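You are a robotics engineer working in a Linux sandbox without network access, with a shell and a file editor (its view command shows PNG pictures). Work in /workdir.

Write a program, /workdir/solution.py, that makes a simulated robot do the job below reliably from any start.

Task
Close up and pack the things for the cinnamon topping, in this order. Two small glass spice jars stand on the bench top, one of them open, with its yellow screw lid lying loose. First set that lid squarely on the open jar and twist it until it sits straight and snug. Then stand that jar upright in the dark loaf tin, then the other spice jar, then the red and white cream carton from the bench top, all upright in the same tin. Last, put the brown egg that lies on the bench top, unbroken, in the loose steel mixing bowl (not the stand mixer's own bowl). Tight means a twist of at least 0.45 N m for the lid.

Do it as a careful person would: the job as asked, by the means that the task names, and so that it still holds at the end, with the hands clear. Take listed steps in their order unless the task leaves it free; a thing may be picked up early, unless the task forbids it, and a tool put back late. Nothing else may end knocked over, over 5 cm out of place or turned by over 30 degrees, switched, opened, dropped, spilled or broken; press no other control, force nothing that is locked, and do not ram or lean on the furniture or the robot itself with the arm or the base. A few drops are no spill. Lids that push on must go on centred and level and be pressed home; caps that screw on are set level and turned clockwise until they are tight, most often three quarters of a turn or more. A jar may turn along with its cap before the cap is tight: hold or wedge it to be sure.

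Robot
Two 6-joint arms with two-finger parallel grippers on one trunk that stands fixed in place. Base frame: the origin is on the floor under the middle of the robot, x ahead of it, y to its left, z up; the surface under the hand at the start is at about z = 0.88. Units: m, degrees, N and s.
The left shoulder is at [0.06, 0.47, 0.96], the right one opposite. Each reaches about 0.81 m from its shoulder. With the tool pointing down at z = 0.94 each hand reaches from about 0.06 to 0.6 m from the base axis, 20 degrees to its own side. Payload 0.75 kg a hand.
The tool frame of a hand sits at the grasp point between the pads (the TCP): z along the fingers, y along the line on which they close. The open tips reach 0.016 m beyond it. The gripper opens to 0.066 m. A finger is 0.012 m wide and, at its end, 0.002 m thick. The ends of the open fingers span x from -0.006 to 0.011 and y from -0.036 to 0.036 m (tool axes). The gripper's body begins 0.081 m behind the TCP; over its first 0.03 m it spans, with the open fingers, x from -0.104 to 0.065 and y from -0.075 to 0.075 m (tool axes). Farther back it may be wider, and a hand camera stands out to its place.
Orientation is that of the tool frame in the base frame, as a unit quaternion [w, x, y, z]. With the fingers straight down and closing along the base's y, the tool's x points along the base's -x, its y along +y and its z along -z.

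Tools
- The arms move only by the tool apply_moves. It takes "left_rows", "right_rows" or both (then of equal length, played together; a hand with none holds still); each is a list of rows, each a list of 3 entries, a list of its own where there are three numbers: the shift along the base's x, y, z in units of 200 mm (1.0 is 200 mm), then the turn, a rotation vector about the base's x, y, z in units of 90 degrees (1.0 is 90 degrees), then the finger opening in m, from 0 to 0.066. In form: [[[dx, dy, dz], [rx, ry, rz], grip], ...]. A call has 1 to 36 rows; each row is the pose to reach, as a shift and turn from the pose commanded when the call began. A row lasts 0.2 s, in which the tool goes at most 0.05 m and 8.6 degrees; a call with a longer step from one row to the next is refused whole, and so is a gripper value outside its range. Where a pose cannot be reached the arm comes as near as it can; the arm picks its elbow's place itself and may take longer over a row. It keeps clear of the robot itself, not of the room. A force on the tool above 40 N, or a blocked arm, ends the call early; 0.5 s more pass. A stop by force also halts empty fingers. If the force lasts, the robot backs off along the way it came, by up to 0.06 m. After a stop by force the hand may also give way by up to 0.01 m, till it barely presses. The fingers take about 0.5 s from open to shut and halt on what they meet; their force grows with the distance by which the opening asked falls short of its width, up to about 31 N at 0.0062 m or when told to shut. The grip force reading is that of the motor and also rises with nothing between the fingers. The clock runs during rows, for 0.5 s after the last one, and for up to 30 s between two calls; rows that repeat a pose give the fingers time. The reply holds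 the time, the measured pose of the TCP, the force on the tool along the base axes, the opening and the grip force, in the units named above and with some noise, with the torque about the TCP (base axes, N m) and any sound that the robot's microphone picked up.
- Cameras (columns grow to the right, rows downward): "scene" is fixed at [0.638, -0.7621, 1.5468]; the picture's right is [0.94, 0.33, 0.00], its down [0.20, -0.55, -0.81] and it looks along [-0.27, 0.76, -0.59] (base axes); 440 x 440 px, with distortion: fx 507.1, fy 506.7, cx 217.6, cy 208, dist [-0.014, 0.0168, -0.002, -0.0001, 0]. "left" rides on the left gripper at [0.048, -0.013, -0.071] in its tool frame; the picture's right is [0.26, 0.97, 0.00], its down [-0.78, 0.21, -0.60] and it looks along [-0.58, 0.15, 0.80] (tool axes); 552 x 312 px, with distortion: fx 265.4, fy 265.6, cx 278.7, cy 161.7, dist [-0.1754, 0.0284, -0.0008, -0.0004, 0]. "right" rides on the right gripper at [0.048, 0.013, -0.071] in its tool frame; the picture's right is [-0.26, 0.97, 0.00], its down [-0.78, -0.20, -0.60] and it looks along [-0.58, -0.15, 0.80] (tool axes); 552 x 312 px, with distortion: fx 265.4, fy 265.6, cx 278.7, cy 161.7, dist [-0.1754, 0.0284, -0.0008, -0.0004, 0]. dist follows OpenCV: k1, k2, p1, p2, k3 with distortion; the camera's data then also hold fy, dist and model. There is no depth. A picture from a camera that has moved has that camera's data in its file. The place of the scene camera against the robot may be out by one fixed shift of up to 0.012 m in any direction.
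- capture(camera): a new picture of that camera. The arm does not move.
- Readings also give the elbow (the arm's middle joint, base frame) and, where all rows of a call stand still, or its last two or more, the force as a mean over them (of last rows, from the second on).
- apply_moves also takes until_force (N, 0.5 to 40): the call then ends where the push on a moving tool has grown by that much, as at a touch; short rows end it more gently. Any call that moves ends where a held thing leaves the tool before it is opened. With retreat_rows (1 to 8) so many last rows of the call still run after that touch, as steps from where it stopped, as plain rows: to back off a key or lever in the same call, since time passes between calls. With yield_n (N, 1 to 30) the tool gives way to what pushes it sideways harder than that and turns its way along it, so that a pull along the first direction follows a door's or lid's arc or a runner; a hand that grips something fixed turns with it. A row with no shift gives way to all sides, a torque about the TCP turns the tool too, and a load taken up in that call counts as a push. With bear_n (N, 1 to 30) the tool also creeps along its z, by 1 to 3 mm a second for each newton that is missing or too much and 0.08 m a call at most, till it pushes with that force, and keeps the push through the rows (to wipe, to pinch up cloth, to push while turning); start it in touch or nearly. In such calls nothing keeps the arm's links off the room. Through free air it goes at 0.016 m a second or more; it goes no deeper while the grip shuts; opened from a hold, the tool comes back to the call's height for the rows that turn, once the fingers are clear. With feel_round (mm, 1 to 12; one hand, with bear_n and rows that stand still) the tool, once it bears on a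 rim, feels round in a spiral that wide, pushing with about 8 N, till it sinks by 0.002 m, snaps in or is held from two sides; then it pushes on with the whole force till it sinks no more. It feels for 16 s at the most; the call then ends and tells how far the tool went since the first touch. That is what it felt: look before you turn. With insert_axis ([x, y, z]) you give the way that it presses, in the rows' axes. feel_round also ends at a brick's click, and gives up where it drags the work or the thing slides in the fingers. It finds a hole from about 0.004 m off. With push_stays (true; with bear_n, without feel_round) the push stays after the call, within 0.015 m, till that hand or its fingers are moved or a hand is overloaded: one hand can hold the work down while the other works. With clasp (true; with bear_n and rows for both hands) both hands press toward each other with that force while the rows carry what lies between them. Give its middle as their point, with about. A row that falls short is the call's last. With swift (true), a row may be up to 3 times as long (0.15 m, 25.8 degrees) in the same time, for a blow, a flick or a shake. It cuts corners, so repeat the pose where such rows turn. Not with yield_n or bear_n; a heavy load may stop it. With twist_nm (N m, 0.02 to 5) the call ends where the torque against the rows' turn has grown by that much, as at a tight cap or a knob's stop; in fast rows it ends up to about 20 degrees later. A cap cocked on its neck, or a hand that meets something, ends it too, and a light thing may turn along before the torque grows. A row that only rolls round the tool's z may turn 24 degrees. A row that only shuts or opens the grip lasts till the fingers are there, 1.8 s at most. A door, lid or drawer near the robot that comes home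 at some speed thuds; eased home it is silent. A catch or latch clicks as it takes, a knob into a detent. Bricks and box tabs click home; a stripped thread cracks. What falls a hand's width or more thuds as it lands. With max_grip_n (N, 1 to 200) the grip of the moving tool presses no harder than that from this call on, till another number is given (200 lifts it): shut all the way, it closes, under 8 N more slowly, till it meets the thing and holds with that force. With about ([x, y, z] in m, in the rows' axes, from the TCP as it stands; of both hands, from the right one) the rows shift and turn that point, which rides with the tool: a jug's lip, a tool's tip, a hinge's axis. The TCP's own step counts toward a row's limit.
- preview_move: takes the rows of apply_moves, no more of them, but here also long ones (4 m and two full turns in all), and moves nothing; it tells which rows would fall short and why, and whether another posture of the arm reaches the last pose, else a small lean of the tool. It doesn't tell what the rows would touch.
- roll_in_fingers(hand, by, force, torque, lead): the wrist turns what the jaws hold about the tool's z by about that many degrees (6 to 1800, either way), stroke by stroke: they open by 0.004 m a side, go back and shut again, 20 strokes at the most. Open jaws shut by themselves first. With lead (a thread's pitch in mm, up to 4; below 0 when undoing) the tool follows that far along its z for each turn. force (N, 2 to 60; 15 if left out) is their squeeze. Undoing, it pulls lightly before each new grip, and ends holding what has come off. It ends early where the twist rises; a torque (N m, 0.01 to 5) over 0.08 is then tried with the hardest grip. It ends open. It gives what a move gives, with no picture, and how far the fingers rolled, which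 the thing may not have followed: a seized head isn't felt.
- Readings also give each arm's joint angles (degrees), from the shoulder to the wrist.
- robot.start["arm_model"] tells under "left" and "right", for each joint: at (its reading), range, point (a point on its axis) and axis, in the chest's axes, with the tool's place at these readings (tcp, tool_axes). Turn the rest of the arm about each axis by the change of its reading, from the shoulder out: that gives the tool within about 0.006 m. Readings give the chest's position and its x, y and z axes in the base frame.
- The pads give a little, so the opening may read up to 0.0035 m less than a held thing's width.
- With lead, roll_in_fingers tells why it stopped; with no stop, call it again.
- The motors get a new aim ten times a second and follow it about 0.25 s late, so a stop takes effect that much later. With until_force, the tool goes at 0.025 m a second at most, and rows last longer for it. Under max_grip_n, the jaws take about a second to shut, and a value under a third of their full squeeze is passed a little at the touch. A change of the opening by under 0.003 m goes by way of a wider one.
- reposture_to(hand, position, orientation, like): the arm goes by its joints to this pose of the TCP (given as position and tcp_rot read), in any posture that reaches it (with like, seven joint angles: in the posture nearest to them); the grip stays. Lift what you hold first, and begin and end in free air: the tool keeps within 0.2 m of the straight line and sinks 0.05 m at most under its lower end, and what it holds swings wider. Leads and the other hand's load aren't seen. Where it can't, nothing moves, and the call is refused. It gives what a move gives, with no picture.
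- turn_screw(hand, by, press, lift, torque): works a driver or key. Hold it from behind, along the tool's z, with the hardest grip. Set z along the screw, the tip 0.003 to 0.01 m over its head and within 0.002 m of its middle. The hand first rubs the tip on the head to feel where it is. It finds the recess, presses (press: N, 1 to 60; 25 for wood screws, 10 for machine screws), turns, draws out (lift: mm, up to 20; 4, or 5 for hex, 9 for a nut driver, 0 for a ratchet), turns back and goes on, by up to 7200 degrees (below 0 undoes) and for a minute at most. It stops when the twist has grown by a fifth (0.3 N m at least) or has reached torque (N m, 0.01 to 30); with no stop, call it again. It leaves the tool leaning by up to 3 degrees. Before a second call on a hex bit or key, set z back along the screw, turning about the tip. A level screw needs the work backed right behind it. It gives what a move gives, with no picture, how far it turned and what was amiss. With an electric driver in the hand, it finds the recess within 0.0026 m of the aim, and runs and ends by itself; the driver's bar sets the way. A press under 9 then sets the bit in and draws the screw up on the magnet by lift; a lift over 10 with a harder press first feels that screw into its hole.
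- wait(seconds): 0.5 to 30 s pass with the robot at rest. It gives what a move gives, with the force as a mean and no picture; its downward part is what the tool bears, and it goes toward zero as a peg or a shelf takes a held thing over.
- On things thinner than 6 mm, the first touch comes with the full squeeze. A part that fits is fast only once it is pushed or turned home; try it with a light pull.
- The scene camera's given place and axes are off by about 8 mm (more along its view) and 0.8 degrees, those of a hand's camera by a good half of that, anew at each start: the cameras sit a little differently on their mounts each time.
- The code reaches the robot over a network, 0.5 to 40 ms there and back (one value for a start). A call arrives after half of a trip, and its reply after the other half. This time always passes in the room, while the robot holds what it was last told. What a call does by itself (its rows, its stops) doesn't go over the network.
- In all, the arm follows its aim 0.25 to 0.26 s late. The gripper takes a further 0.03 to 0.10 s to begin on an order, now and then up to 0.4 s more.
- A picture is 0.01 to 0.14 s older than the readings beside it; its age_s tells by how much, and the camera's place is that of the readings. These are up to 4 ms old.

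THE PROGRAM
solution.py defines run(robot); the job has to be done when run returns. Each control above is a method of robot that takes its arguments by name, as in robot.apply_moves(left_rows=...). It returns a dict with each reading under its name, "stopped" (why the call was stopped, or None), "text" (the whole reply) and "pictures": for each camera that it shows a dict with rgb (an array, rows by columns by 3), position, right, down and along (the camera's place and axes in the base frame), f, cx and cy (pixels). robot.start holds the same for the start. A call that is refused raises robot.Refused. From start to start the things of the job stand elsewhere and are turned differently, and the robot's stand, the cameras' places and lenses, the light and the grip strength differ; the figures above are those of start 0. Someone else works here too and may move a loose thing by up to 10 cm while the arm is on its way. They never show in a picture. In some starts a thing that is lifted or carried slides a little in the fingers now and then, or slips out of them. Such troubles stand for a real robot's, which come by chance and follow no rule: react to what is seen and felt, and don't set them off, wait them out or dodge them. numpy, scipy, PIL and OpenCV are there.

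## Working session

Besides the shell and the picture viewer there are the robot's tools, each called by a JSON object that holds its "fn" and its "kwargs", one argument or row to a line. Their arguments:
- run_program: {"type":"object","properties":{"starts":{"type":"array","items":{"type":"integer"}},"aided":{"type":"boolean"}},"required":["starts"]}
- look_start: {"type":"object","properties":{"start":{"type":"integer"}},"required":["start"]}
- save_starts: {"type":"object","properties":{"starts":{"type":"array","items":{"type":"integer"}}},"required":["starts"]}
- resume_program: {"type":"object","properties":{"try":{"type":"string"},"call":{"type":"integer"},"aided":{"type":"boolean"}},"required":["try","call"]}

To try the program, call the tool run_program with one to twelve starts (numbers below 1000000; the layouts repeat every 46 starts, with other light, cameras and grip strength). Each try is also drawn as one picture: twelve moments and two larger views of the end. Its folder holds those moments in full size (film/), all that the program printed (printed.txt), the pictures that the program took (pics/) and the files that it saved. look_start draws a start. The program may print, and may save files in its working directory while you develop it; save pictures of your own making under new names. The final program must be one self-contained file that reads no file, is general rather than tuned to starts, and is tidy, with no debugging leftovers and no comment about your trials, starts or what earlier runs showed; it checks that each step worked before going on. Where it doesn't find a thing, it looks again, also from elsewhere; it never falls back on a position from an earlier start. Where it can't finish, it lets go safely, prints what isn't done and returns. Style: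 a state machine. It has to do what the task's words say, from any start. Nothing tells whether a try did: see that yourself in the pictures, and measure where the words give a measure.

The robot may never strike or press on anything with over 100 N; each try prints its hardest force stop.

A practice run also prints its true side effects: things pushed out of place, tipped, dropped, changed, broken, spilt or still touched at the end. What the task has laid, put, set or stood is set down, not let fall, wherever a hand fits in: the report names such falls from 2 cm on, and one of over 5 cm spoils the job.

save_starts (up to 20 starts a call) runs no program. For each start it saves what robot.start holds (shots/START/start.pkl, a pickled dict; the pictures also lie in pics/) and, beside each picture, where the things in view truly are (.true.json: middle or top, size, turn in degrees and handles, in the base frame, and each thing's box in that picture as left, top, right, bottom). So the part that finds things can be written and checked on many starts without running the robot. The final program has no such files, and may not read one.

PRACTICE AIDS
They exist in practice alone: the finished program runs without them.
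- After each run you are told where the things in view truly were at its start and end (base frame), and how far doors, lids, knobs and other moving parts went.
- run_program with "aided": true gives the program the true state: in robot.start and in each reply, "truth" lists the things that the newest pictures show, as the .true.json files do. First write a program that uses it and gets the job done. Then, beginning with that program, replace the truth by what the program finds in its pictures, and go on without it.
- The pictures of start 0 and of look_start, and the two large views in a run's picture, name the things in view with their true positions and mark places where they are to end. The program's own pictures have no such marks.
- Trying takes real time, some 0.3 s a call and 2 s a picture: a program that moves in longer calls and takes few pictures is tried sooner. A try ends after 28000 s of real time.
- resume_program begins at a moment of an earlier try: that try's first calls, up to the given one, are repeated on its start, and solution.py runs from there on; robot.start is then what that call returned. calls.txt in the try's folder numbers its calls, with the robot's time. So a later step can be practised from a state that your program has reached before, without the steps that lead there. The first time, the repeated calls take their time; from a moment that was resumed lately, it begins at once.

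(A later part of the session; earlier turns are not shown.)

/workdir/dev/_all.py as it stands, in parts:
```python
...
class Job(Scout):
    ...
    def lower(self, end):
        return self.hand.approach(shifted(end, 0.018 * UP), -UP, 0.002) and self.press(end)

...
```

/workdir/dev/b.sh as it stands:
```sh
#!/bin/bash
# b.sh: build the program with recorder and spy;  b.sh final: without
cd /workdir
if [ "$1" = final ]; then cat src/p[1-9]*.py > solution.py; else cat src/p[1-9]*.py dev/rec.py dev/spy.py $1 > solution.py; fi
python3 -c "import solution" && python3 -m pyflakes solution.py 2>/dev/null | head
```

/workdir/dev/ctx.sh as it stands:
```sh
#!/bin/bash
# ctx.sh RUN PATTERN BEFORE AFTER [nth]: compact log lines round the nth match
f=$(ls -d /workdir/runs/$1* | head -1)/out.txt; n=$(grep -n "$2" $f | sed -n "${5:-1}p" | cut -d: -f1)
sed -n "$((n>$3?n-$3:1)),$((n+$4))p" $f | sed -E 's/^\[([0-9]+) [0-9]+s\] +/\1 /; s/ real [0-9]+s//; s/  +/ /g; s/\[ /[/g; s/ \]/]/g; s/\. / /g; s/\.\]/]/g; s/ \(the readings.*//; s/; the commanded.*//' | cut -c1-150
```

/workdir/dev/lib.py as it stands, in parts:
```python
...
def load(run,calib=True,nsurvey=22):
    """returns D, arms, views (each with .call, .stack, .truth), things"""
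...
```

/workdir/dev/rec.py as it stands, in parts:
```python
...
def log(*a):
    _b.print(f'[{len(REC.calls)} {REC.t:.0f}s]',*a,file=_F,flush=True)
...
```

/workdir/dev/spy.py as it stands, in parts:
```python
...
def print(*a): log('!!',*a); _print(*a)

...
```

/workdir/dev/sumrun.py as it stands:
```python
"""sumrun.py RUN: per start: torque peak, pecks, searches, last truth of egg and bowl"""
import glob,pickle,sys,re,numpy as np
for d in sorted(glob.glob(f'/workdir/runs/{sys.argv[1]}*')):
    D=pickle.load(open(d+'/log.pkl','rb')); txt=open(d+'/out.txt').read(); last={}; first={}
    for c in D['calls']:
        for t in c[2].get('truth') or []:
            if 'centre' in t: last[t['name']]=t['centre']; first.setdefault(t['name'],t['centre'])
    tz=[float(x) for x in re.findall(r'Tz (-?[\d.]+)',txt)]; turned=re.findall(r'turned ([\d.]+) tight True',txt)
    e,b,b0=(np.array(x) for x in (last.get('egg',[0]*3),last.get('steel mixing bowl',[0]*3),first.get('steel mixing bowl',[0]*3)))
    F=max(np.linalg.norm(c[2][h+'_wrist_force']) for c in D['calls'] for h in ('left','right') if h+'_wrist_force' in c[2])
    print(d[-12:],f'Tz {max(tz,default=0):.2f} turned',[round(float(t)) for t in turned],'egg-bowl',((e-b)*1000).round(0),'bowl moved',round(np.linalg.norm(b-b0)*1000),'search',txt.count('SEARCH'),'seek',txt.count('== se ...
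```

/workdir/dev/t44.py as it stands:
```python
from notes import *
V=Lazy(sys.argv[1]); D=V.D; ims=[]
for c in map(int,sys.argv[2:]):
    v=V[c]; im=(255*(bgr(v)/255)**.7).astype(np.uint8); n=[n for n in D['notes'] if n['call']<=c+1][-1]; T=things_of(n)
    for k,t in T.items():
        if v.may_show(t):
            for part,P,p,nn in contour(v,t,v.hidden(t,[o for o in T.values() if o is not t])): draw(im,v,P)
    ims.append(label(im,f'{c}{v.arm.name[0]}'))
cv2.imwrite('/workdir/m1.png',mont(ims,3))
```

{"fn": "run_program", "kwargs": {
  "starts": [41426,41429,41430,41431,41432,41421,41400,41402,41406,41407,41410,41412],
  "aided": true
}}

```text
start 41426: the program ran to its end; ended at 449 s after 249 calls; force stops 0; side effects: none; picture: runs/038_start41426/film.png
truly, at the start (base frame, m): spice jar middle [0.481, -0.205, 0.93], turned -152.0 degrees; tin top [0.49, 0.05, 0.884], turned -90.0 degrees; spice jar middle [0.368, 0.077, 0.93], turned -111.0 degrees; single cream carton middle [0.511, 0.335, 0.946], turned 169.0 degrees; egg middle [0.455, -0.314, 0.9], turned -160.0 degrees; lid middle [0.368, 0.077, 0.974], turned -111.0 degrees; lid middle [0.36, -0.07, 0.889], turned -90.0 degrees; loaf tin middle [0.49, 0.05, 0.915], turned -90.0 degrees; lid middle [0.511, 0.335, 1.011], turned 169.0 degrees; steel mixing bowl middle [0.669, -0.234, 0.927], turned -76.0 degrees
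truly, at the end (base frame, m): spice jar middle [0.491, -0.021, 0.934], turned -161.0 degrees; spice jar middle [0.491, 0.04, 0.934], turned -127.0 degrees; single cream carton middle [0.492, 0.116, 0.95], turned 90.0 degrees; egg middle [0.632, -0.226, 0.903], turned -98.0 degrees; lid middle [0.492, 0.116, 1.015], turned 90.0 degrees; lid middle [0.491, 0.04, 0.978], turned -127.0 degrees
truly, parts that move: top steel cabinet drawer slides from 0 (shut) to 475 (open) mm: 0 at the start, 0 to 0 on the way, 0 at the end; second steel cabinet drawer slides from 0 (shut) to 475 (open) mm: 0 at the start, 0 to 0 on the way, 0 at the end; stand mixer beater turns from 0 (shut) to 180 (open) degrees: 0 at the start, 0 to 0 on the way, 0 at the end; stand mixer head turns from 0 (shut) to 50 (open) degrees: -0 at the start, -0 to -0 on the way, -0 at the end; stand mixer speed dial turns from 0 (shut) to 120 (open) degrees: 0 at the start, 0 to 0 on the way, 0 at the end
The job is done.

start 41429: the program ran to its end; ended at 867 s after 373 calls; force stops 0; side effects: cinnamon tipped; picture: runs/038_start41429/film.png
truly, at the start (base frame, m): spice jar middle [0.317, -0.292, 0.93], turned 179.0 degrees; tin top [0.44, 0.0, 0.884], turned -90.0 degrees; spice jar middle [0.299, 0.222, 0.93], turned 139.0 degrees; single cream carton middle [0.427, 0.285, 0.946], turned 1.0 degrees; egg middle [0.384, -0.339, 0.899], turned 18.0 degrees; bowl top [0.65, -0.145, 0.884], turned 0.0 degrees; lid middle [0.427, 0.285, 1.011], turned 1.0 degrees; lid middle [0.31, -0.12, 0.889], turned -90.0 degrees; lid middle [0.299, 0.222, 0.974], turned 139.0 degrees; loaf tin middle [0.44, 0.0, 0.915], turned -90.0 degrees; stand mixer beater middle [0.7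, 0.49, 1.011], turned to 0.0 degrees (shut 0.0, open 180.0); mixer bowl middle [0.7, 0.472, 0.996], turned -90.0 degrees; steel mixing bowl middle [0.65, -0.145, 0.927], turned 0.0 degrees; microwave power dial middle [0.646, 0.741, 1.074], turned to 180.0 degrees (shut 0.0, open 180.0)
truly, at the end (base frame, m): tin top [0.44, 0.0, 0.884], turned -90.0 degrees; spice jar middle [0.299, 0.222, 0.93], turned 139.0 degrees; single cream carton middle [0.427, 0.285, 0.946], turned 1.0 degrees; egg middle [0.384, -0.339, 0.899], turned 18.0 degrees; bowl top [0.65, -0.145, 0.884], turned 0.0 degrees; lid middle [0.427, 0.285, 1.011], turned 1.0 degrees; lid middle [0.299, 0.222, 0.974], turned 139.0 degrees
truly, parts that move: stand mixer beater turns from 0 (shut) to 180 (open) degrees: 0 at the start, 0 to 0 on the way, 0 at the end; microwave power dial turns from 0 (shut) to 180 (open) degrees: 180 at the start, 180 to 180 on the way, 180 at the end; top steel cabinet drawer slides from 0 (shut) to 475 (open) mm: 0 at the start, 0 to 0 on the way, 0 at the end; second steel cabinet drawer slides from 0 (shut) to 475 (open) mm: 0 at the start, 0 to 0 on the way, 0 at the end; stand mixer head turns from 0 (shut) to 50 (open) degrees: -0 at the start, -0 to -0 on the way, -0 at the end
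Not done: screw the lid on tight; stand the open jar in the tin; stand the other jar in the tin; stand the carton in the tin; put the egg in the bowl unharmed; find the lid; find the open jar

start 41430: the program ran to its end; ended at 568 s after 315 calls; force stops 0; side effects: none; picture: runs/038_start41430/film.png
truly, at the start (base frame, m): spice jar middle [0.359, -0.202, 0.93], turned -128.0 degrees; tin top [0.49, 0.05, 0.884], turned -90.0 degrees; spice jar middle [0.364, 0.201, 0.93], turned -121.0 degrees; single cream carton middle [0.516, 0.337, 0.946], turned -79.0 degrees; egg middle [0.491, -0.371, 0.9], turned 98.0 degrees; lid middle [0.364, 0.201, 0.974], turned -121.0 degrees; lid middle [0.36, -0.07, 0.889], turned -90.0 degrees; loaf tin middle [0.49, 0.05, 0.915], turned -90.0 degrees; lid middle [0.516, 0.337, 1.011], turned -79.0 degrees
truly, at the end (base frame, m): spice jar middle [0.495, -0.024, 0.934], turned -142.0 degrees; spice jar middle [0.498, 0.045, 0.934], turned -136.0 degrees; single cream carton middle [0.491, 0.115, 0.95], turned -90.0 degrees; lid middle [0.491, 0.115, 1.015], turned -90.0 degrees
truly, parts that move: top steel cabinet drawer slides from 0 (shut) to 475 (open) mm: 0 at the start, 0 to 0 on the way, 0 at the end; second steel cabinet drawer slides from 0 (shut) to 475 (open) mm: 0 at the start, 0 to 0 on the way, 0 at the end; stand mixer beater turns from 0 (shut) to 180 (open) degrees: 0 at the start, 0 to 0 on the way, 0 at the end; stand mixer head turns from 0 (shut) to 50 (open) degrees: -0 at the start, -0 to -0 on the way, -0 at the end; stand mixer speed dial turns from 0 (shut) to 120 (open) degrees: 0 at the start, 0 to 0 on the way, 0 at the end; microwave power dial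 turns from 0 (shut) to 180 (open) degrees: 180 at the start, 180 to 180 on the way, 180 at the end; dial turns from 0 (shut) to 355 (open) degrees: 0 at the start, 0 to 0 on the way, 0 at the end; dry goods cupboard door turns from 0 (shut) to 108 (open) degrees: 0 at the start, 0 to 0 on the way, 0 at the end
Setback in pick: the left arm was stopped: stopped in row 9 (left hand): the held thing left the tool; the commanded pose is now the measured one
Setback in pick: the left arm was stopped: stopped in row 9 (left hand): the held thing left the tool; the commanded pose is now the measured one
The job is done.

start 41431: the program ran to its end; ended at 572 s after 317 calls; force stops 0; side effects: none; picture: runs/038_start41431/film.png
truly, at the start (base frame, m): spice jar middle [0.369, -0.184, 0.93], turned -31.0 degrees; tin top [0.49, 0.0, 0.884], turned -90.0 degrees; spice jar middle [0.333, 0.09, 0.93], turned -68.0 degrees; single cream carton middle [0.498, 0.343, 0.946], turned -97.0 degrees; egg middle [0.472, -0.436, 0.9], turned 121.0 degrees; lid middle [0.333, 0.09, 0.974], turned -68.0 degrees; lid middle [0.36, -0.12, 0.889], turned -90.0 degrees; loaf tin middle [0.49, 0.0, 0.915], turned -90.0 degrees; lid middle [0.498, 0.343, 1.011], turned -97.0 degrees
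truly, at the end (base frame, m): spice jar middle [0.49, -0.071, 0.934], turned -80.0 degrees; spice jar middle [0.502, -0.005, 0.934], turned -53.0 degrees; single cream carton middle [0.5, 0.058, 0.95], turned -75.0 degrees; lid middle [0.5, 0.058, 1.015], turned -75.0 degrees; lid middle [0.49, -0.071, 0.979], turned -135.0 degrees
truly, parts that move: top steel cabinet drawer slides from 0 (shut) to 475 (open) mm: 0 at the start, 0 to 0 on the way, 0 at the end; second steel cabinet drawer slides from 0 (shut) to 475 (open) mm: 0 at the start, 0 to 0 on the way, 0 at the end; stand mixer beater turns from 0 (shut) to 180 (open) degrees: 0 at the start, 0 to 0 on the way, 0 at the end; stand mixer head turns from 0 (shut) to 50 (open) degrees: -0 at the start, -0 to -0 on the way, -0 at the end; stand mixer speed dial turns from 0 (shut) to 120 (open) degrees: 0 at the start, 0 to 0 on the way, 0 at the end; microwave power dial turns from 0 (shut) to 180 (open) degrees: 180 at the start, 180 to 180 on the way, 180 at the end; microwave timer dial turns from 0 (shut) to 300 (open) degrees: 0 at the start, 0 to 0 on the way, 0 at the end; dry goods cupboard door turns from 0 (shut) to 108 (open) degrees: 0 at the start, 0 to 0 on the way, 0 at the end
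Setback in pick: the left arm was stopped: stopped in row 8 (left hand): the held thing left the tool; the commanded pose is now the measured one
The job is done.

start 41432: the program ran to its end; ended at 401 s after 220 calls; force stops 0; side effects: none; picture: runs/038_start41432/film.png
truly, at the start (base frame, m): spice jar middle [0.352, -0.143, 0.93], turned 167.0 degrees; tin top [0.49, 0.05, 0.884], turned -90.0 degrees; spice jar middle [0.331, 0.269, 0.93], turned 86.0 degrees; single cream carton middle [0.484, 0.41, 0.946], turned -126.0 degrees; egg middle [0.406, -0.202, 0.9], turned -67.0 degrees; lid middle [0.331, 0.269, 0.974], turned 86.0 degrees; lid middle [0.36, -0.07, 0.889], turned -90.0 degrees; loaf tin middle [0.49, 0.05, 0.915], turned -90.0 degrees; lid middle [0.484, 0.41, 1.011], turned -126.0 degrees; steel mixing bowl middle [0.606, -0.232, 0.927], turned 107.0 degrees
truly, at the end (base frame, m): spice jar middle [0.494, -0.021, 0.934], turned 140.0 degrees; spice jar middle [0.49, 0.042, 0.934], turned 54.0 degrees; single cream carton middle [0.493, 0.114, 0.95], turned 180.0 degrees; egg middle [0.603, -0.232, 0.904], turned 77.0 degrees; lid middle [0.493, 0.114, 1.015], turned 180.0 degrees; steel mixing bowl middle [0.606, -0.232, 0.927], turned 107.0 degrees; lid middle [0.49, 0.042, 0.978], turned 54.0 degrees
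truly, parts that move: top steel cabinet drawer slides from 0 (shut) to 475 (open) mm: 0 at the start, 0 to 0 on the way, 0 at the end; second steel cabinet drawer slides from 0 (shut) to 475 (open) mm: 0 at the start, 0 to 0 on the way, 0 at the end; right bench fridge door turns from 0 (shut) to 105 (open) degrees: 0 at the start, 0 to 0 on the way, 0 at the end; stand mixer beater turns from 0 (shut) to 180 (open) degrees: 0 at the start, 0 to 0 on the way, 0 at the end; stand mixer head turns from 0 (shut) to 50 (open) degrees: -0 at the start, -0 to -0 on the way, -0 at the end
The job is done.

start 41421: the program ran to its end; ended at 530 s after 317 calls; force stops 0; side effects: none; picture: runs/038_start41421/film.png
truly, at the start (base frame, m): spice jar middle [0.404, -0.217, 0.93], turned 108.0 degrees; tin top [0.49, 0.0, 0.884], turned -90.0 degrees; spice jar middle [0.346, 0.233, 0.93], turned -72.0 degrees; single cream carton middle [0.473, 0.347, 0.946], turned -79.0 degrees; egg middle [0.363, -0.422, 0.899], turned -50.0 degrees; bowl top [0.665, -0.317, 0.884], turned 155.0 degrees; lid middle [0.473, 0.347, 1.011], turned -79.0 degrees; lid middle [0.36, -0.12, 0.889], turned -90.0 degrees; lid middle [0.346, 0.233, 0.974], turned -72.0 degrees; loaf tin middle [0.49, 0.0, 0.915], turned -90.0 degrees
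truly, at the end (base frame, m): spice jar middle [0.49, -0.065, 0.934], turned 83.0 degrees; tin top [0.49, 0.0, 0.884], turned -90.0 degrees; spice jar middle [0.492, -0.006, 0.934], turned -87.0 degrees; single cream carton middle [0.488, 0.065, 0.95], turned -90.0 degrees; egg middle [0.666, -0.316, 0.903], turned 137.0 degrees; bowl top [0.665, -0.317, 0.884], turned 155.0 degrees; lid middle [0.488, 0.065, 1.015], turned -90.0 degrees; lid middle [0.49, -0.065, 0.979], turned -16.0 degrees
truly, parts that move: top steel cabinet drawer slides from 0 (shut) to 475 (open) mm: 0 at the start, 0 to 0 on the way, 0 at the end; second steel cabinet drawer slides from 0 (shut) to 475 (open) mm: 0 at the start, 0 to 0 on the way, 0 at the end; stand mixer beater turns from 0 (shut) to 180 (open) degrees: 0 at the start, 0 to 0 on the way, 0 at the end; stand mixer head turns from 0 (shut) to 50 (open) degrees: -0 at the start, -0 to -0 on the way, -0 at the end; microwave power dial turns from 0 (shut) to 180 (open) degrees: 180 at the start, 180 to 180 on the way, 180 at the end; microwave timer dial turns from 0 (shut) to 300 (open) degrees: 0 at the start, 0 to 0 on the way, 0 at the end; dry goods cupboard door turns from 0 (shut) to 108 (open) degrees: 0 at the start, 0 to 0 on the way, 0 at the end; dial turns from 0 (shut) to 355 (open) degrees: 0 at the start, 0 to 0 on the way, 0 at the end
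Setback in set_down: the lid does not come to rest in its place
The job is done.

start 41400: the program ran to its end; ended at 444 s after 250 calls; force stops 0; side effects: none; picture: runs/038_start41400/film.png
truly, at the start (base frame, m): spice jar middle [0.4, -0.166, 0.93], turned 113.0 degrees; tin top [0.416, 0.02, 0.884], turned 93.0 degrees; spice jar middle [0.299, 0.19, 0.93], turned 9.0 degrees; single cream carton middle [0.435, 0.357, 0.946], turned -38.0 degrees; egg middle [0.285, -0.323, 0.899], turned 34.0 degrees; bowl top [0.661, -0.28, 0.884], turned -158.0 degrees; lid middle [0.435, 0.357, 1.011], turned -38.0 degrees; lid middle [0.31, -0.12, 0.889], turned -90.0 degrees; lid middle [0.299, 0.19, 0.974], turned 9.0 degrees; loaf tin middle [0.416, 0.02, 0.915], turned 93.0 degrees; stand mixer beater middle [0.7, 0.49, 1.011], turned to 0.0 degrees (shut 0.0, open 180.0); mixer bowl middle [0.7, 0.472, 0.996], turned -90.0 degrees; microwave power dial middle [0.646, 0.741, 1.074], turned to 180.0 degrees (shut 0.0, open 180.0)
truly, at the end (base frame, m): spice jar middle [0.423, -0.049, 0.934], turned 136.0 degrees; tin top [0.416, 0.02, 0.884], turned 93.0 degrees; spice jar middle [0.418, 0.013, 0.934], turned -3.0 degrees; single cream carton middle [0.412, 0.086, 0.95], turned -85.0 degrees; egg middle [0.657, -0.282, 0.903], turned -110.0 degrees; bowl top [0.662, -0.278, 0.884], turned -157.0 degrees; lid middle [0.412, 0.086, 1.015], turned -85.0 degrees; lid middle [0.423, -0.049, 0.979], turned 19.0 degrees; lid middle [0.418, 0.013, 0.978], turned -3.0 degrees
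truly, parts that move: stand mixer beater turns from 0 (shut) to 180 (open) degrees: 0 at the start, 0 to 0 on the way, 0 at the end; microwave power dial turns from 0 (shut) to 180 (open) degrees: 180 at the start, 180 to 180 on the way, 180 at the end; second steel cabinet drawer slides from 0 (shut) to 475 (open) mm: 0 at the start, 0 to 0 on the way, 0 at the end; top steel cabinet drawer slides from 0 (shut) to 475 (open) mm: 0 at the start, 0 to 0 on the way, 0 at the end; stand mixer head turns from 0 (shut) to 50 (open) degrees: -0 at the start, -0 to -0 on the way, -0 at the end; dial turns from 0 (shut) to 355 (open) degrees: 0 at the start, 0 to 0 on the way, 0 at the end
Setback in pick: the left arm was stopped: stopped in row 8 (left hand): the held thing left the tool; the commanded pose is now the measured one
The job is done.

start 41402: the program ran to its end; ended at 451 s after 254 calls; force stops 0; side effects: none; picture: runs/038_start41402/film.png
truly, at the start (base frame, m): spice jar middle [0.386, -0.049, 0.93], turned -70.0 degrees; tin top [0.417, 0.143, 0.884], turned -95.0 degrees; spice jar middle [0.294, 0.373, 0.93], turned -116.0 degrees; single cream carton middle [0.402, 0.339, 0.946], turned -178.0 degrees; egg middle [0.421, -0.27, 0.899], turned 144.0 degrees; lid middle [0.402, 0.339, 1.011], turned -178.0 degrees; lid middle [0.294, 0.373, 0.974], turned -116.0 degrees; loaf tin middle [0.417, 0.143, 0.915], turned -95.0 degrees; lid middle [0.31, -0.02, 0.889], turned -90.0 degrees; baking tray middle [0.384, -0.653, 0.893], turned -82.0 degrees; stiff baking liner middle [0.384, -0.653, 0.882], turned -82.0 degrees; raw dough twist middle [0.403, -0.778, 0.894]; raw bun middle [0.616, 0.18, 0.902]
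truly, at the end (base frame, m): spice jar middle [0.413, 0.061, 0.934], turned -95.0 degrees; tin top [0.417, 0.143, 0.884], turned -95.0 degrees; spice jar middle [0.42, 0.134, 0.934], turned -150.0 degrees; single cream carton middle [0.425, 0.208, 0.95], turned 175.0 degrees; egg middle [0.608, -0.195, 0.904], turned -77.0 degrees; lid middle [0.425, 0.208, 1.015], turned 175.0 degrees; lid middle [0.42, 0.134, 0.978], turned -150.0 degrees; loaf tin middle [0.417, 0.143, 0.915], turned -95.0 degrees; lid middle [0.413, 0.061, 0.979], turned -13.0 degrees; baking tray middle [0.384, -0.653, 0.893], turned -82.0 degrees; stiff baking liner middle [0.384, -0.653, 0.882], turned -82.0 degrees; raw bun middle [0.62, 0.365, 0.905]
truly, parts that move: top steel cabinet drawer slides from 0 (shut) to 475 (open) mm: 0 at the start, 0 to 0 on the way, 0 at the end; second steel cabinet drawer slides from 0 (shut) to 475 (open) mm: 0 at the start, 0 to 0 on the way, 0 at the end; right bench fridge door turns from 0 (shut) to 105 (open) degrees: 0 at the start, 0 to 0 on the way, 0 at the end; stand mixer beater turns from 0 (shut) to 180 (open) degrees: 0 at the start, 0 to 0 on the way, 0 at the end; dial turns from 0 (shut) to 355 (open) degrees: 0 at the start, 0 to 0 on the way, 0 at the end
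The job is done.

start 41406: the program ran to its end; ended at 410 s after 222 calls; force stops 0; side effects: none; picture: runs/038_start41406/film.png
truly, at the start (base frame, m): spice jar middle [0.273, -0.133, 0.93], turned 174.0 degrees; tin top [0.427, 0.105, 0.884], turned -93.0 degrees; spice jar middle [0.289, 0.227, 0.93], turned -7.0 degrees; single cream carton middle [0.402, 0.346, 0.946], turned -38.0 degrees; egg middle [0.268, -0.345, 0.899], turned -45.0 degrees; bowl top [0.638, -0.232, 0.884], turned 31.0 degrees; lid middle [0.289, 0.227, 0.974], turned -7.0 degrees; lid middle [0.31, -0.07, 0.889], turned -90.0 degrees; loaf tin middle [0.427, 0.105, 0.915], turned -93.0 degrees; lid middle [0.402, 0.346, 1.011], turned -38.0 degrees; raw bun middle [0.616, 0.13, 0.902]
truly, at the end (base frame, m): spice jar middle [0.423, 0.027, 0.934], turned 156.0 degrees; tin top [0.427, 0.105, 0.884], turned -93.0 degrees; spice jar middle [0.427, 0.097, 0.934], turned -24.0 degrees; single cream carton middle [0.428, 0.168, 0.95], turned -93.0 degrees; egg middle [0.638, -0.23, 0.903], turned 75.0 degrees; bowl top [0.638, -0.232, 0.884], turned 31.0 degrees; lid middle [0.428, 0.168, 1.015], turned -93.0 degrees; lid middle [0.427, 0.097, 0.978], turned -24.0 degrees; loaf tin middle [0.427, 0.105, 0.915], turned -93.0 degrees; lid middle [0.423, 0.027, 0.979], turned 68.0 degrees; baking tray middle [0.384, -0.703, 0.893], turned -82.0 degrees; stiff baking liner middle [0.384, -0.703, 0.882], turned -82.0 degrees; raw bun middle [0.62, 0.315, 0.905]
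truly, parts that move: second steel cabinet drawer slides from 0 (shut) to 475 (open) mm: 0 at the start, 0 to 0 on the way, 0 at the end; top steel cabinet drawer slides from 0 (shut) to 475 (open) mm: 0 at the start, 0 to 0 on the way, 0 at the end; stand mixer beater turns from 0 (shut) to 180 (open) degrees: 0 at the start, 0 to 0 on the way, 0 at the end; dry goods cupboard door turns from 0 (shut) to 108 (open) degrees: 0 at the start, 0 to 0 on the way, 0 at the end; dial turns from 0 (shut) to 355 (open) degrees: 0 at the start, 0 to 0 on the way, 0 at the end
The job is done.

start 41407: the program ran to its end; ended at 475 s after 263 calls; force stops 0; side effects: none; picture: runs/038_start41407/film.png
truly, at the start (base frame, m): spice jar middle [0.546, -0.276, 0.93], turned 94.0 degrees; tin top [0.468, -0.034, 0.884], turned 88.0 degrees; spice jar middle [0.352, 0.054, 0.93], turned -147.0 degrees; single cream carton middle [0.339, 0.185, 0.946], turned 106.0 degrees; egg middle [0.379, -0.316, 0.899], turned 15.0 degrees; bowl top [0.71, -0.167, 0.884], turned 95.0 degrees; lid middle [0.36, -0.17, 0.889], turned -90.0 degrees; lid middle [0.352, 0.054, 0.974], turned -147.0 degrees; lid middle [0.339, 0.185, 1.011], turned 106.0 degrees; loaf tin middle [0.468, -0.034, 0.915], turned 88.0 degrees
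truly, at the end (base frame, m): spice jar middle [0.471, -0.101, 0.934], turned 163.0 degrees; spice jar middle [0.464, -0.024, 0.934], turned -177.0 degrees; single cream carton middle [0.471, 0.034, 0.95], turned 88.0 degrees; egg middle [0.705, -0.175, 0.904], turned 99.0 degrees; bowl top [0.71, -0.167, 0.884], turned 87.0 degrees; lid middle [0.471, -0.101, 0.979], turned 49.0 degrees; lid middle [0.471, 0.034, 1.015], turned 88.0 degrees
truly, parts that move: top steel cabinet drawer slides from 0 (shut) to 475 (open) mm: 0 at the start, 0 to 0 on the way, 0 at the end; second steel cabinet drawer slides from 0 (shut) to 475 (open) mm: 0 at the start, 0 to 0 on the way, 0 at the end
The job is done.

start 41410: the program ran to its end; ended at 513 s after 292 calls; force stops 0; side effects: none; picture: runs/038_start41410/film.png
truly, at the start (base frame, m): spice jar middle [0.447, -0.194, 0.93], turned -153.0 degrees; tin top [0.466, 0.089, 0.884], turned 179.0 degrees; spice jar middle [0.387, 0.358, 0.93], turned -6.0 degrees; single cream carton middle [0.49, 0.413, 0.946], turned -41.0 degrees; egg middle [0.492, -0.254, 0.9], turned -20.0 degrees; lid middle [0.41, -0.07, 0.889], turned -90.0 degrees; loaf tin middle [0.466, 0.089, 0.915], turned 179.0 degrees; lid middle [0.387, 0.358, 0.974], turned -6.0 degrees; lid middle [0.49, 0.413, 1.011], turned -41.0 degrees
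truly, at the end (base frame, m): spice jar middle [0.541, 0.088, 0.934], turned -100.0 degrees; tin top [0.466, 0.089, 0.884], turned 179.0 degrees; spice jar middle [0.475, 0.086, 0.934], turned -15.0 degrees; single cream carton middle [0.401, 0.089, 0.95], turned -93.0 degrees; lid middle [0.401, 0.089, 1.015], turned -93.0 degrees; lid middle [0.475, 0.086, 0.978], turned -15.0 degrees; loaf tin middle [0.466, 0.089, 0.915], turned 179.0 degrees; lid middle [0.541, 0.088, 0.979], turned 48.0 degrees
truly, parts that move: top steel cabinet drawer slides from 0 (shut) to 475 (open) mm: 0 at the start, 0 to 0 on the way, 0 at the end; second steel cabinet drawer slides from 0 (shut) to 475 (open) mm: 0 at the start, 0 to 0 on the way, 0 at the end; right bench fridge door turns from 0 (shut) to 105 (open) degrees: 0 at the start, 0 to 0 on the way, 0 at the end; stand mixer beater turns from 0 (shut) to 180 (open) degrees: 0 at the start, 0 to 0 on the way, 0 at the end; stand mixer head turns from 0 (shut) to 50 (open) degrees: -0 at the start, -0 to -0 on the way, -0 at the end; dial turns from 0 (shut) to 355 (open) degrees: 0 at the start, 0 to 0 on the way, 0 at the end
Setback in carry: the other jar has slid in the fingers
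The job is done.

start 41412: the program ran to its end; ended at 494 s after 267 calls; force stops 0; side effects: none; picture: runs/038_start41412/film.png
truly, at the start (base frame, m): spice jar middle [0.371, -0.206, 0.93], turned 178.0 degrees; tin top [0.49, 0.05, 0.884], turned -90.0 degrees; spice jar middle [0.383, 0.272, 0.93], turned -43.0 degrees; single cream carton middle [0.485, 0.329, 0.946], turned 167.0 degrees; egg middle [0.586, -0.346, 0.9], turned 76.0 degrees; bowl top [0.74, -0.187, 0.884], turned -92.0 degrees; lid middle [0.383, 0.272, 0.974], turned -43.0 degrees; lid middle [0.36, -0.07, 0.889], turned -90.0 degrees; loaf tin middle [0.49, 0.05, 0.915], turned -90.0 degrees; lid middle [0.485, 0.329, 1.011], turned 167.0 degrees
truly, at the end (base frame, m): spice jar middle [0.492, -0.031, 0.934], turned 156.0 degrees; spice jar middle [0.493, 0.043, 0.934], turned -72.0 degrees; single cream carton middle [0.492, 0.115, 0.95], turned -178.0 degrees; egg middle [0.741, -0.214, 0.904], turned 42.0 degrees; bowl top [0.74, -0.185, 0.884], turned -90.0 degrees; lid middle [0.492, 0.115, 1.015], turned -178.0 degrees; lid middle [0.493, 0.043, 0.978], turned -72.0 degrees
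truly, parts that move: top steel cabinet drawer slides from 0 (shut) to 475 (open) mm: 0 at the start, 0 to 0 on the way, 0 at the end; second steel cabinet drawer slides from 0 (shut) to 475 (open) mm: 0 at the start, 0 to 0 on the way, 0 at the end; right bench fridge door turns from 0 (shut) to 105 (open) degrees: 0 at the start, 0 to 0 on the way, 0 at the end; stand mixer beater turns from 0 (shut) to 180 (open) degrees: 0 at the start, 0 to 0 on the way, 0 at the end; stand mixer head turns from 0 (shut) to 50 (open) degrees: -0 at the start, -0 to -0 on the way, -0 at the end; dial turns from 0 (shut) to 355 (open) degrees: 0 at the start, 0 to 0 on the way, 0 at the end
The job is done.
```

```bash
cd /workdir; python3 dev/sumrun.py 038 2>&1 | tail -12; dev/ctx.sh 038_start41429 "== choose" 0 75
```

```text
8_start41400 Tz 0.70 turned [259] egg-bowl [ -5.  -4. -24.] bowl moved 2 search 0 seek 0 picks oloJcce F 36
8_start41402 Tz 0.72 turned [259] egg-bowl [-15.  -4. -23.] bowl moved 1 search 1 seek 0 picks oloJce F 35
8_start41406 Tz 0.70 turned [257] egg-bowl [  0.   2. -24.] bowl moved 0 search 0 seek 0 picks loJce F 35
8_start41407 Tz 0.81 turned [262] egg-bowl [ -5.  -8. -23.] bowl moved 0 search 0 seek 0 picks oloJcbeb F 32
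8_start41410 Tz 0.76 turned [257] egg-bowl [-13.  -1. -23.] bowl moved 4 search 0 seek 0 picks oloJJcbeb F 32
8_start41412 Tz 0.69 turned [259] egg-bowl [  1. -29. -23.] bowl moved 2 search 0 seek 0 picks oloJcbeb F 30
8_start41421 Tz 0.69 turned [262] egg-bowl [  1.   1. -24.] bowl moved 0 search 0 seek 0 picks olloJce F 34
8_start41426 Tz 0.69 turned [260] egg-bowl [ -7.   7. -24.] bowl moved 30 search 0 seek 0 picks oloJcbe F 32
8_start41429 Tz 0.00 turned [] egg-bowl [-266. -194.  -28.] bowl moved 0 search 7 seek 4 picks ol F 32
8_start41430 Tz 0.73 turned [264] egg-bowl [  7. -25. -24.] bowl moved 3 search 1 seek 0 picks oloJccccbeb F 34
8_start41431 Tz 0.85 turned [356] egg-bowl [-10.  -2. -23.] bowl moved 2 search 0 seek 0 picks oloJccbeb F 35
8_start41432 Tz 0.71 turned [256] egg-bowl [ -3.   0. -23.] bowl moved 0 search 0 seek 0 picks loJce F 29
47 == choose 
47 bench 0.8823891025024018 edge 0.261
47 == pick open jar
47 plan right cost 11.5 lean 15 h 0.048 q [34 -11 129 -1 47 5] goal [0.305 -0.03 0.8824]
50 sight open jar [50] d [0.9 1.8 0.9] [0.3271 -0.2935 0.8833] tilt0 s0.63 
51 r [0.324 -0.2947 0.9426] err [-0.4 0.3 -0.2] 0.4 F [1 -0 8] w 0.063 
52 r [0.3281 -0.2938 0.9314] err [1 -0.3 0.1] 0.4 F [0 1 7] w 0.063 
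53 grip r 0.0 w 0.0424 25.9 [0.3291 -0.2939 0.9308] 
55 r [0.3243 -0.2953 0.9636] err [-1.9 -0.1 -0.8] 0.3 F [1 -0 -10] w 0.0424 
55 == carry open jar
56 truth spice jar [0.313, -0.293, 0.963] 179.0 0
56 load open jar [56] w 0.0424 slid(tool) [-0.2 0.8 1.7] [0 -0.7 0] [0.3231 -0.2951 0.9145] tilt0 s0.69 print 0 sank 2
58 r [0.3066 -0.029 0.9622] err [0.5 0.6 -1.4] 0.2 F [-8 -16 -5] w 0.0424 
59 truth spice jar [0.295, -0.028, 0.961] -151.0 1
59 load open jar [59] w 0.0424 slid(tool) [0.5 0.7 0.1] [0 -0.7 -0] [0.305 -0.0289 0.9128] tilt1 s0.67 print 0 sank 0
60 == set_down open jar
61 r [0.3072 -0.0293 0.9516] err [0.2 0.3 1.8] 0.1 F [2 3 5] w 0.0424 
62 r [0.3077 -0.029 0.9314] err [0.7 0.6 2.6] 0.7 F [3 6 10] w 0.0424 press 
63 r [0.3085 -0.0282 0.9311] err [1.5 1.4 7.3] 1.4 F [5 10 16] w 0.0424 press 
65 grip r 0.0564 w 0.0565 0.0 [0.3087 -0.0273 0.9313] 
66 r [0.3095 -0.0293 1.0068] err [0.7 -2 0.5] 0.1 F [-0 0 -8] w 0.0565 
66 == review open jar
67 truth spice jar [0.297, -0.026, 0.93] -151.0 0
68 l [0.2701 0.3802 1.1718] err [0.1 0.1 1.8] 0.6 F [0 2 -6] w 0.0659 
69 r [0.2705 -0.3791 1.17] err [0.5 1 0.1] 0.3 F [8 2 7] w 0.0565 
71 sight open jar [67, 70] d [1.6 2.2 0.2] [0.3066 -0.0278 0.8826] tilt0 s0.60 
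71 track open jar [67, 70] d [0 0 -0] 0.63 wide [1 1 1] 0.60
71 == choose open jar
71 == find_neck lid
72 r [0.3065 -0.0279 1.0131] err [-0.1 -0.1 -5.5] 0.7 F [-8 -16 -6] w 0.0594 
73 sight open jar [73] d [1 1 0.6] [0.3075 -0.0268 0.8832] tilt0 s0.64 
73 == pick lid
73 plan right cost 7.1 lean 0 h 0.022 q [53 20 93 -0 67 -7] goal [0.3066 -0.0278 0.9716]
74 r [0.3195 -0.1209 0.9702] err [0.4 0.8 5.8] 0.9 F [-0 1 4] w 0.0594 
75 sight lid [75] d [1 0.1 -0.3] [0.3201 -0.1215 0.882] tilt0 s0.74 
76 r [0.3195 -0.1214 0.9638] err [-0.5 0.1 -0.3] 0.2 F [0 2 5] w 0.0594 
77 r [0.3206 -0.1229 0.9162] err [0.5 -1.4 0.1] 0.5 F [2 3 6] w 0.0594 
78 r [0.3192 -0.1215 0.9024] err [-0.9 0.1 -1.6] 0.2 F [3 2 6] w 0.0594 
79 r [0.3189 -0.121 0.9055] err [-1.1 0.6 1.4] 0.3 F [0 1 -7] w 0.0594 
80 r [0.3208 -0.121 0.9038] err [0.7 0.6 -0.2] 0.4 F [-11 -12 -2] w 0.0594 
81 grip r 0.0 w 0.0376 26.0 [0.3218 -0.1209 0.9035] 
83 r [0.3199 -0.1218 1.0276] err [0.9 -0.1 -0] 0.3 F [-0 -1 -9] w 0.0376 
83 == carry lid
84 truth lid [0.309, -0.12, 1.013] -90.0 0
84 load lid [84] w 0.0376 slid(tool) [-0.1 1.2 -1.3] [-0 -0.8 0] [0.3184 -0.1221 1.0075] tilt1 s0.73 print - sank -1
85 track open jar [85] d [-2 -4 2] 0.51 wide [-1 -6 -0] 0.49
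86 r [0.3089 -0.0253 1.0256] err [-0.4 0.7 -2] 0.4 F [-13 -24 -10] w 0.0376 
87 truth lid [0.298, -0.024, 1.011] -90.0 1
87 load lid [87] w 0.0376 slid(tool) [-0.5 0 0.4] [-0 1.4 -0] [0.3072 -0.0259 1.0051] tilt2 s0.59 print - sank 0
88 track open jar [88] d [-1 -3 2] 0.51 wide [-1 -6 -0] 0.50
88 == set_down lid
89 r [0.309 -0.0265 1.0129] err [0 0.3 2.1] 0.3 F [13 24 8] w 0.0376 
90 r [0.309 -0.0274 1.0109] err [0.1 -0.6 0.1] 0.3 F [13 24 7] w 0.0376 
91 r [0.3096 -0.027 1.0038] err [0.6 -0.2 8.1] 1.1 F [10 19 11] w 0.0376 press 
92 r [0.3102 -0.0268 1.0093] err [-0.1 -0.1 -1.4] 0.4 F [-12 -21 -9] w 0.0376 
93 r [0.3111 -0.0269 1.0115] err [0.8 -0.2 0.8] 0.2 F [-11 -20 -8] w 0.0376 
94 r [0.3107 -0.0269 1.0116] err [0.3 -0.2 0.8] 0.1 F [-8 -15 -4] w 0.0376 
95 r [0.3098 -0.0271 1.0039] err [-0.6 -0.4 8.2] 0.9 F [11 19 11] w 0.0376 press 
96 r [0.3092 -0.0254 1.0092] err [-0.5 0.1 -1.5] 0.3 F [-12 -22 -8] w 0.0376 
97 r [0.3095 -0.0253 1.0129] err [-0.2 0.2 2.2] 0.4 F [4 7 -4] w 0.0376 
98 r [0.3111 -0.0248 1.012] err [1.4 0.7 1.3] 0.6 F [-1 -0 5] w 0.0376 
99 r [0.3089 -0.0255 1.0068] err [-0.8 -0 -3.9] 0.8 F [-1 -1 3] w 0.0376 
100 r [0.3084 -0.0261 0.9979] err [-1.2 -0.6 2.2] 0.3 F [13 23 6] w 0.0376 press 
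101 r [0.3085 -0.0269 0.9921] err [-1.1 -1.4 2.3] 0.2 F [9 17 13] w 0.0376 press 
102 r [0.3092 -0.0267 0.9919] err [-0.4 -1.2 7.1] 0.5 F [5 8 18] w 0.0376 press 
104 grip r 0.0516 w 0.0514 0.2 [0.3091 -0.0268 0.9918] 
105 r [0.3086 -0.0288 1.0681] err [-0.5 -2 1.3] 0.2 F [-11 -20 -11] w 0.0514 
105 == review lid
106 truth spice jar [0.226, 0.062, 0.524] -84.0 86
107 r [0.27 -0.3795 1.1697] err [-0.1 0.7 -0.2] 0.3 F [8 0 8] w 0.0514 
108 truth spice jar [0.297, 0.064, 0.022] 103.0 90
109 sight lid [106, 108] d [7.3 2.4 -0.2] [0.3148 -0.0244 0.972] tilt0 s0.04 NOT SEEN
109 stays lid False [106, 108] 0.04 mark 0.0
109 SEARCH lid
110 l [0.4132 0.2468 1.1726] err [1.4 -0.3 -2.1] 0.8 F [-15 6 -12] w 0.0659 
112 l [0.2312 0.1486 1.1635] err [-1.9 -0.6 1.7] 0.4 F [7 -11 10] w 0.0659 
```

```bash
cd /workdir; python3 - <<'E'
import pickle,numpy as np
D=pickle.load(open('runs/038_start41429/log.pkl','rb'))
for i in range(87,107):
    n,kw,r,st=D['calls'][i-1]
    tr=[(t['name'],t['centre'],t.get('tilt')) for t in r.get('truth') or [] if t['name'] in('lid','spice jar') and t['centre'][1]<.15]
    s=[l for l in r.get('text','').split('\n') if 'sound' in l.lower() or 'heard' in l.lower()]
    print(i,n[:5],r.get('time'),r.get('right_position'),r.get('right_wrist_force'),r.get('right_wrist_torque'),r.get('right_width'),s,tr if n=='capture' else '')
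E
ls runs/038_start41429/film; sed -n 100,107p runs/038_start41429/calls.txt | cut -c1-200; python3 dev/t44.py 038_start41429 87 88 106
```

```text
87 captu None None None None None [] [('spice jar', [0.297, -0.026, 0.93], 0), ('lid', [0.298, -0.024, 1.011], 1)]
88 captu None None None None None [] [('spice jar', [0.297, -0.026, 0.93], 0), ('lid', [0.298, -0.024, 1.011], 1)]
89 apply 185.6 [0.3009, -0.0334, 1.0124] [12.7, 24.4, 7.8] [-0.34, 0.15, 0.03] 0.0376 [] 
90 apply 186.8 [0.3009, -0.0343, 1.0104] [13.1, 24.5, 7.2] [-0.32, 0.16, -0.03] 0.0376 [] 
91 apply 188.5 [0.3014, -0.0339, 1.0032] [10.3, 18.7, 11.3] [-0.39, 0.14, -0.04] 0.0376 [] 
92 apply 189.6 [0.3021, -0.0337, 1.0089] [-11.9, -20.8, -8.6] [0.3, -0.09, 0.0] 0.0376 [] 
93 apply 190.7 [0.303, -0.0338, 1.011] [-11.4, -20.1, -8.5] [0.3, -0.11, 0.05] 0.0376 [] 
94 apply 191.8 [0.3026, -0.0338, 1.0111] [-8.3, -15.2, -3.8] [0.06, -0.03, 0.02] 0.0376 [] 
95 apply 193.6 [0.3016, -0.0341, 1.0033] [11.4, 19.1, 11.0] [-0.35, 0.18, -0.01] 0.0376 [] 
96 apply 194.7 [0.3011, -0.0324, 1.0088] [-11.9, -21.5, -8.4] [0.32, -0.09, 0.0] 0.0376 [] 
97 apply 195.8 [0.3014, -0.0322, 1.0124] [3.5, 7.1, -3.8] [-0.2, 0.03, 0.03] 0.0376 [] 
98 apply 197.0 [0.303, -0.0317, 1.0115] [-1.3, -0.1, 5.0] [-0.28, 0.16, -0.03] 0.0376 [] 
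99 apply 198.1 [0.3008, -0.0325, 1.0065] [-1.0, -1.0, 2.9] [0.29, -0.1, -0.03] 0.0376 [] 
100 apply 199.6 [0.3003, -0.0331, 0.9975] [12.7, 23.1, 6.3] [-0.35, 0.1, -0.02] 0.0376 [] 
101 apply 200.9 [0.3004, -0.0339, 0.9916] [8.8, 16.6, 13.2] [-0.41, 0.33, -0.01] 0.0376 [] 
102 apply 202.3 [0.301, -0.0337, 0.9913] [4.8, 8.3, 17.5] [-0.55, 0.05, 0.06] 0.0376 [] 
103 apply 203.0 [0.3009, -0.0338, 0.9913] [10.4, 20.6, 6.3] [-0.3, 0.1, -0.02] 0.0376 [] 
104 apply 204.9 [0.3009, -0.0338, 0.9913] [-0.5, 0.2, 1.8] [-0.08, 0.1, 0.05] 0.0514 [] 
105 apply 206.9 [0.3009, -0.0357, 1.0676] [-11.4, -19.9, -11.0] [0.3, -0.13, -0.04] 0.0514 ['heard: thud'] 
106 captu None None None None None [] [('spice jar', [0.226, 0.062, 0.524], 86)]
00_0s.png
01_29s.png
02_56s.png
03_129s.png
04_162s.png
05_202s.png
06_260s.png
07_326s.png
08_413s.png
09_576s.png
10_721s.png
11_867s.png
100 199.6 s apply_moves
101 200.9 s apply_moves
102 202.3 s apply_moves
103 203.0 s apply_moves
104 204.9 s apply_moves
105 206.9 s apply_moves
106 206.9 s capture
107 212.5 s apply_moves
```

View /workdir/m1.png

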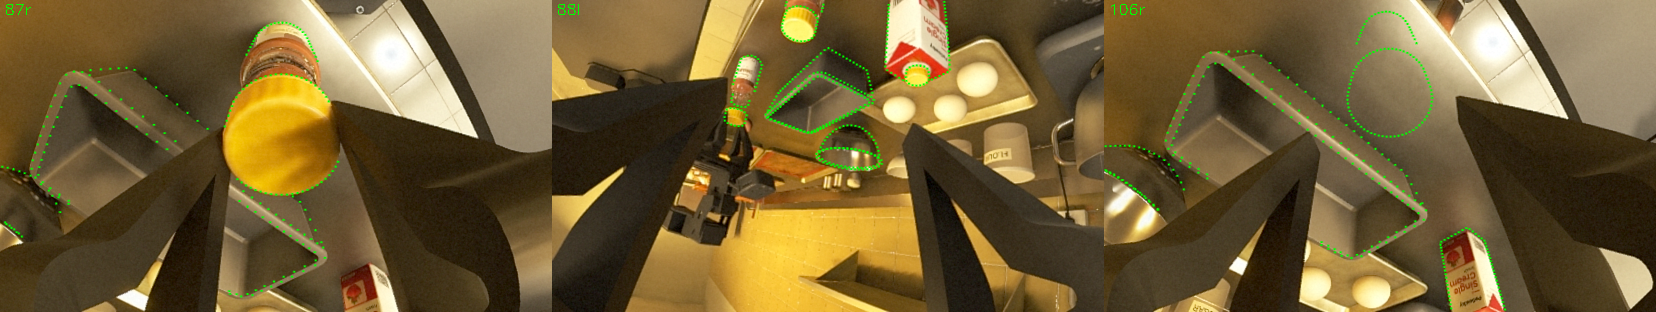

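```bash
cd /workdir; python3 - <<'E'
import cv2
im=cv2.imread('runs/038_start41429/film/05_202s.png'); print(im.shape)
cv2.imwrite('m2.png',im)
E
```

```text
(400, 640, 3)
```

View /workdir/m2.png

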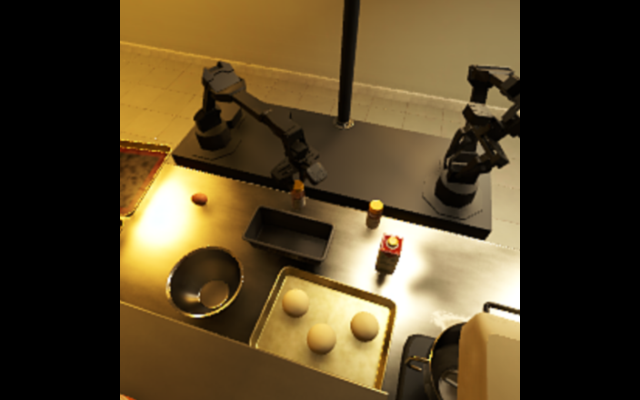

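```bash
cd /workdir; python3 - <<'E'
import cv2,numpy as np
ims=[cv2.resize(cv2.imread('runs/038_start41429/film/'+f)[150:240,260:350],None,fx=6,fy=6,interpolation=cv2.INTER_CUBIC) for f in('04_162s.png','05_202s.png','06_260s.png')]
cv2.imwrite('m2.png',np.hstack(ims))
E
cat dev/resume.py | head -30; cat dev/inj1.py | head -30
```

```text
"""resume.py RUN [CALL]: builds solution.py so that it goes on from that choose state"""
import sys,glob,pickle,base64,zlib,os
d=glob.glob(f'/workdir/runs/{sys.argv[1]}*')[0]; D=pickle.load(open(d+'/log.pkl','rb'))
if len(sys.argv)<3: print(d,sorted(D['saves'])); sys.exit()
k=int(sys.argv[2]); start={a:b for a,b in D['start'].items() if a!='truth'}
start['pictures']={h:{a:b for a,b in p.items() if a!='rgb'} for h,p in start['pictures'].items()}
open('/workdir/dev/_res.py','w').write(f"_CALL={k}\n_RESUME={base64.b64encode(zlib.compress(pickle.dumps((D['saves'][k],start))))!r}\n")
os.system(f"/workdir/dev/b.sh 'dev/_res.py {' '.join(sys.argv[3:])}'"); print(os.path.basename(d),k)

# dev: false beliefs, as if someone had moved things
_DONE=set(); _RNG=[None]
def _displace(job,name,lo=.05,hi=.1):
    if _RNG[0] is None: _RNG[0]=np.random.default_rng(int(abs(job.things['egg'].pose[1,3])*1e5))
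    rng=_RNG[0]; room=job.room; th=job.things[name]; names=room.within(name)
    for _ in range(200):
        d=rng.uniform(lo,hi)*toward(rng.uniform(0,360)); p=shifted(th.pose,d)
        pts=apply(p,th.shape.points)
        if pts[:,0].min()>room.edge+.005 and p[0,3]<max(th.pose[0,3]+.02,room.edge+.22) and room.gaps(p,th.shape.skin,names+[h.load for h in job.hands],False).min()>.015: break
    else: return log('   INJECT none',name)
    for n in names: job.things[n].pose=shifted(job.things[n].pose,d)
    log('   INJECT',names,d.round(3))
def _inj_begin(self,errand):
    if errand.name not in _DONE and errand.name!='bowl': _DONE.add(errand.name); _displace(self,errand.name)
_wrap(Job,'begin',before=_inj_begin)
def _inj_carry(self):
    d=self.errand.destination; key=(d,'to')
    if d and key not in _DONE and (d!='tin' or self.errand.name==['open jar','other jar','carton'][int(abs(self.things['egg'].pose[0,3])*1e4)%3]): _DONE.add(key); _displace(self,d)
_wrap(Job,'carry',before=_inj_carry); _wrap(Job,'carry_egg',before=_inj_carry)
```

View /workdir/m2.png

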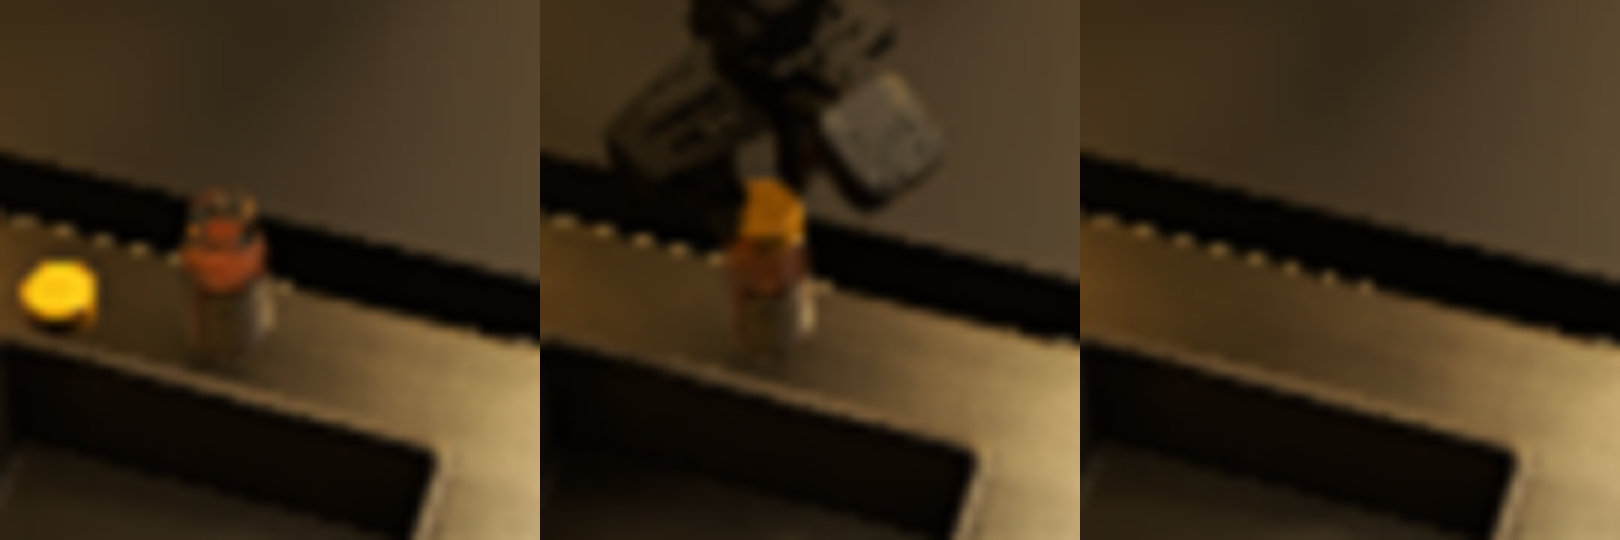

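```bash
cd /workdir; cat > dev/mkreplay.py <<'E'
"""mkreplay.py RUN FROM TO: solution.py repeats the recorded calls FROM+1..TO and prints the truth after each"""
import sys,pickle,glob
d=glob.glob(f'/workdir/runs/{sys.argv[1]}*')[0]; D=pickle.load(open(d+'/log.pkl','rb')); a,b=int(sys.argv[2]),int(sys.argv[3])
import json,numpy as np
calls=[(n,json.loads(json.dumps(kw,default=float))) for n,kw,r,st in D['calls'][a:b]]
open('/workdir/solution.py','w').write(f'''
CALLS={calls!r}
def run(robot):
    def show(tag):
        r=robot.capture(camera="right")
        print(tag,[(t["name"][:3],t["centre"],t.get("tilt"),t.get("yaw")) for t in r["truth"] if t["name"] in("lid","spice jar") and t["centre"][1]<.15])
    show({a})
    for k,(n,kw) in enumerate(CALLS):
        getattr(robot,n)(**kw); show({a}+k+1)
''')
E
python3 dev/mkreplay.py 038_start41429 88 105
```

```text
(no output)
```

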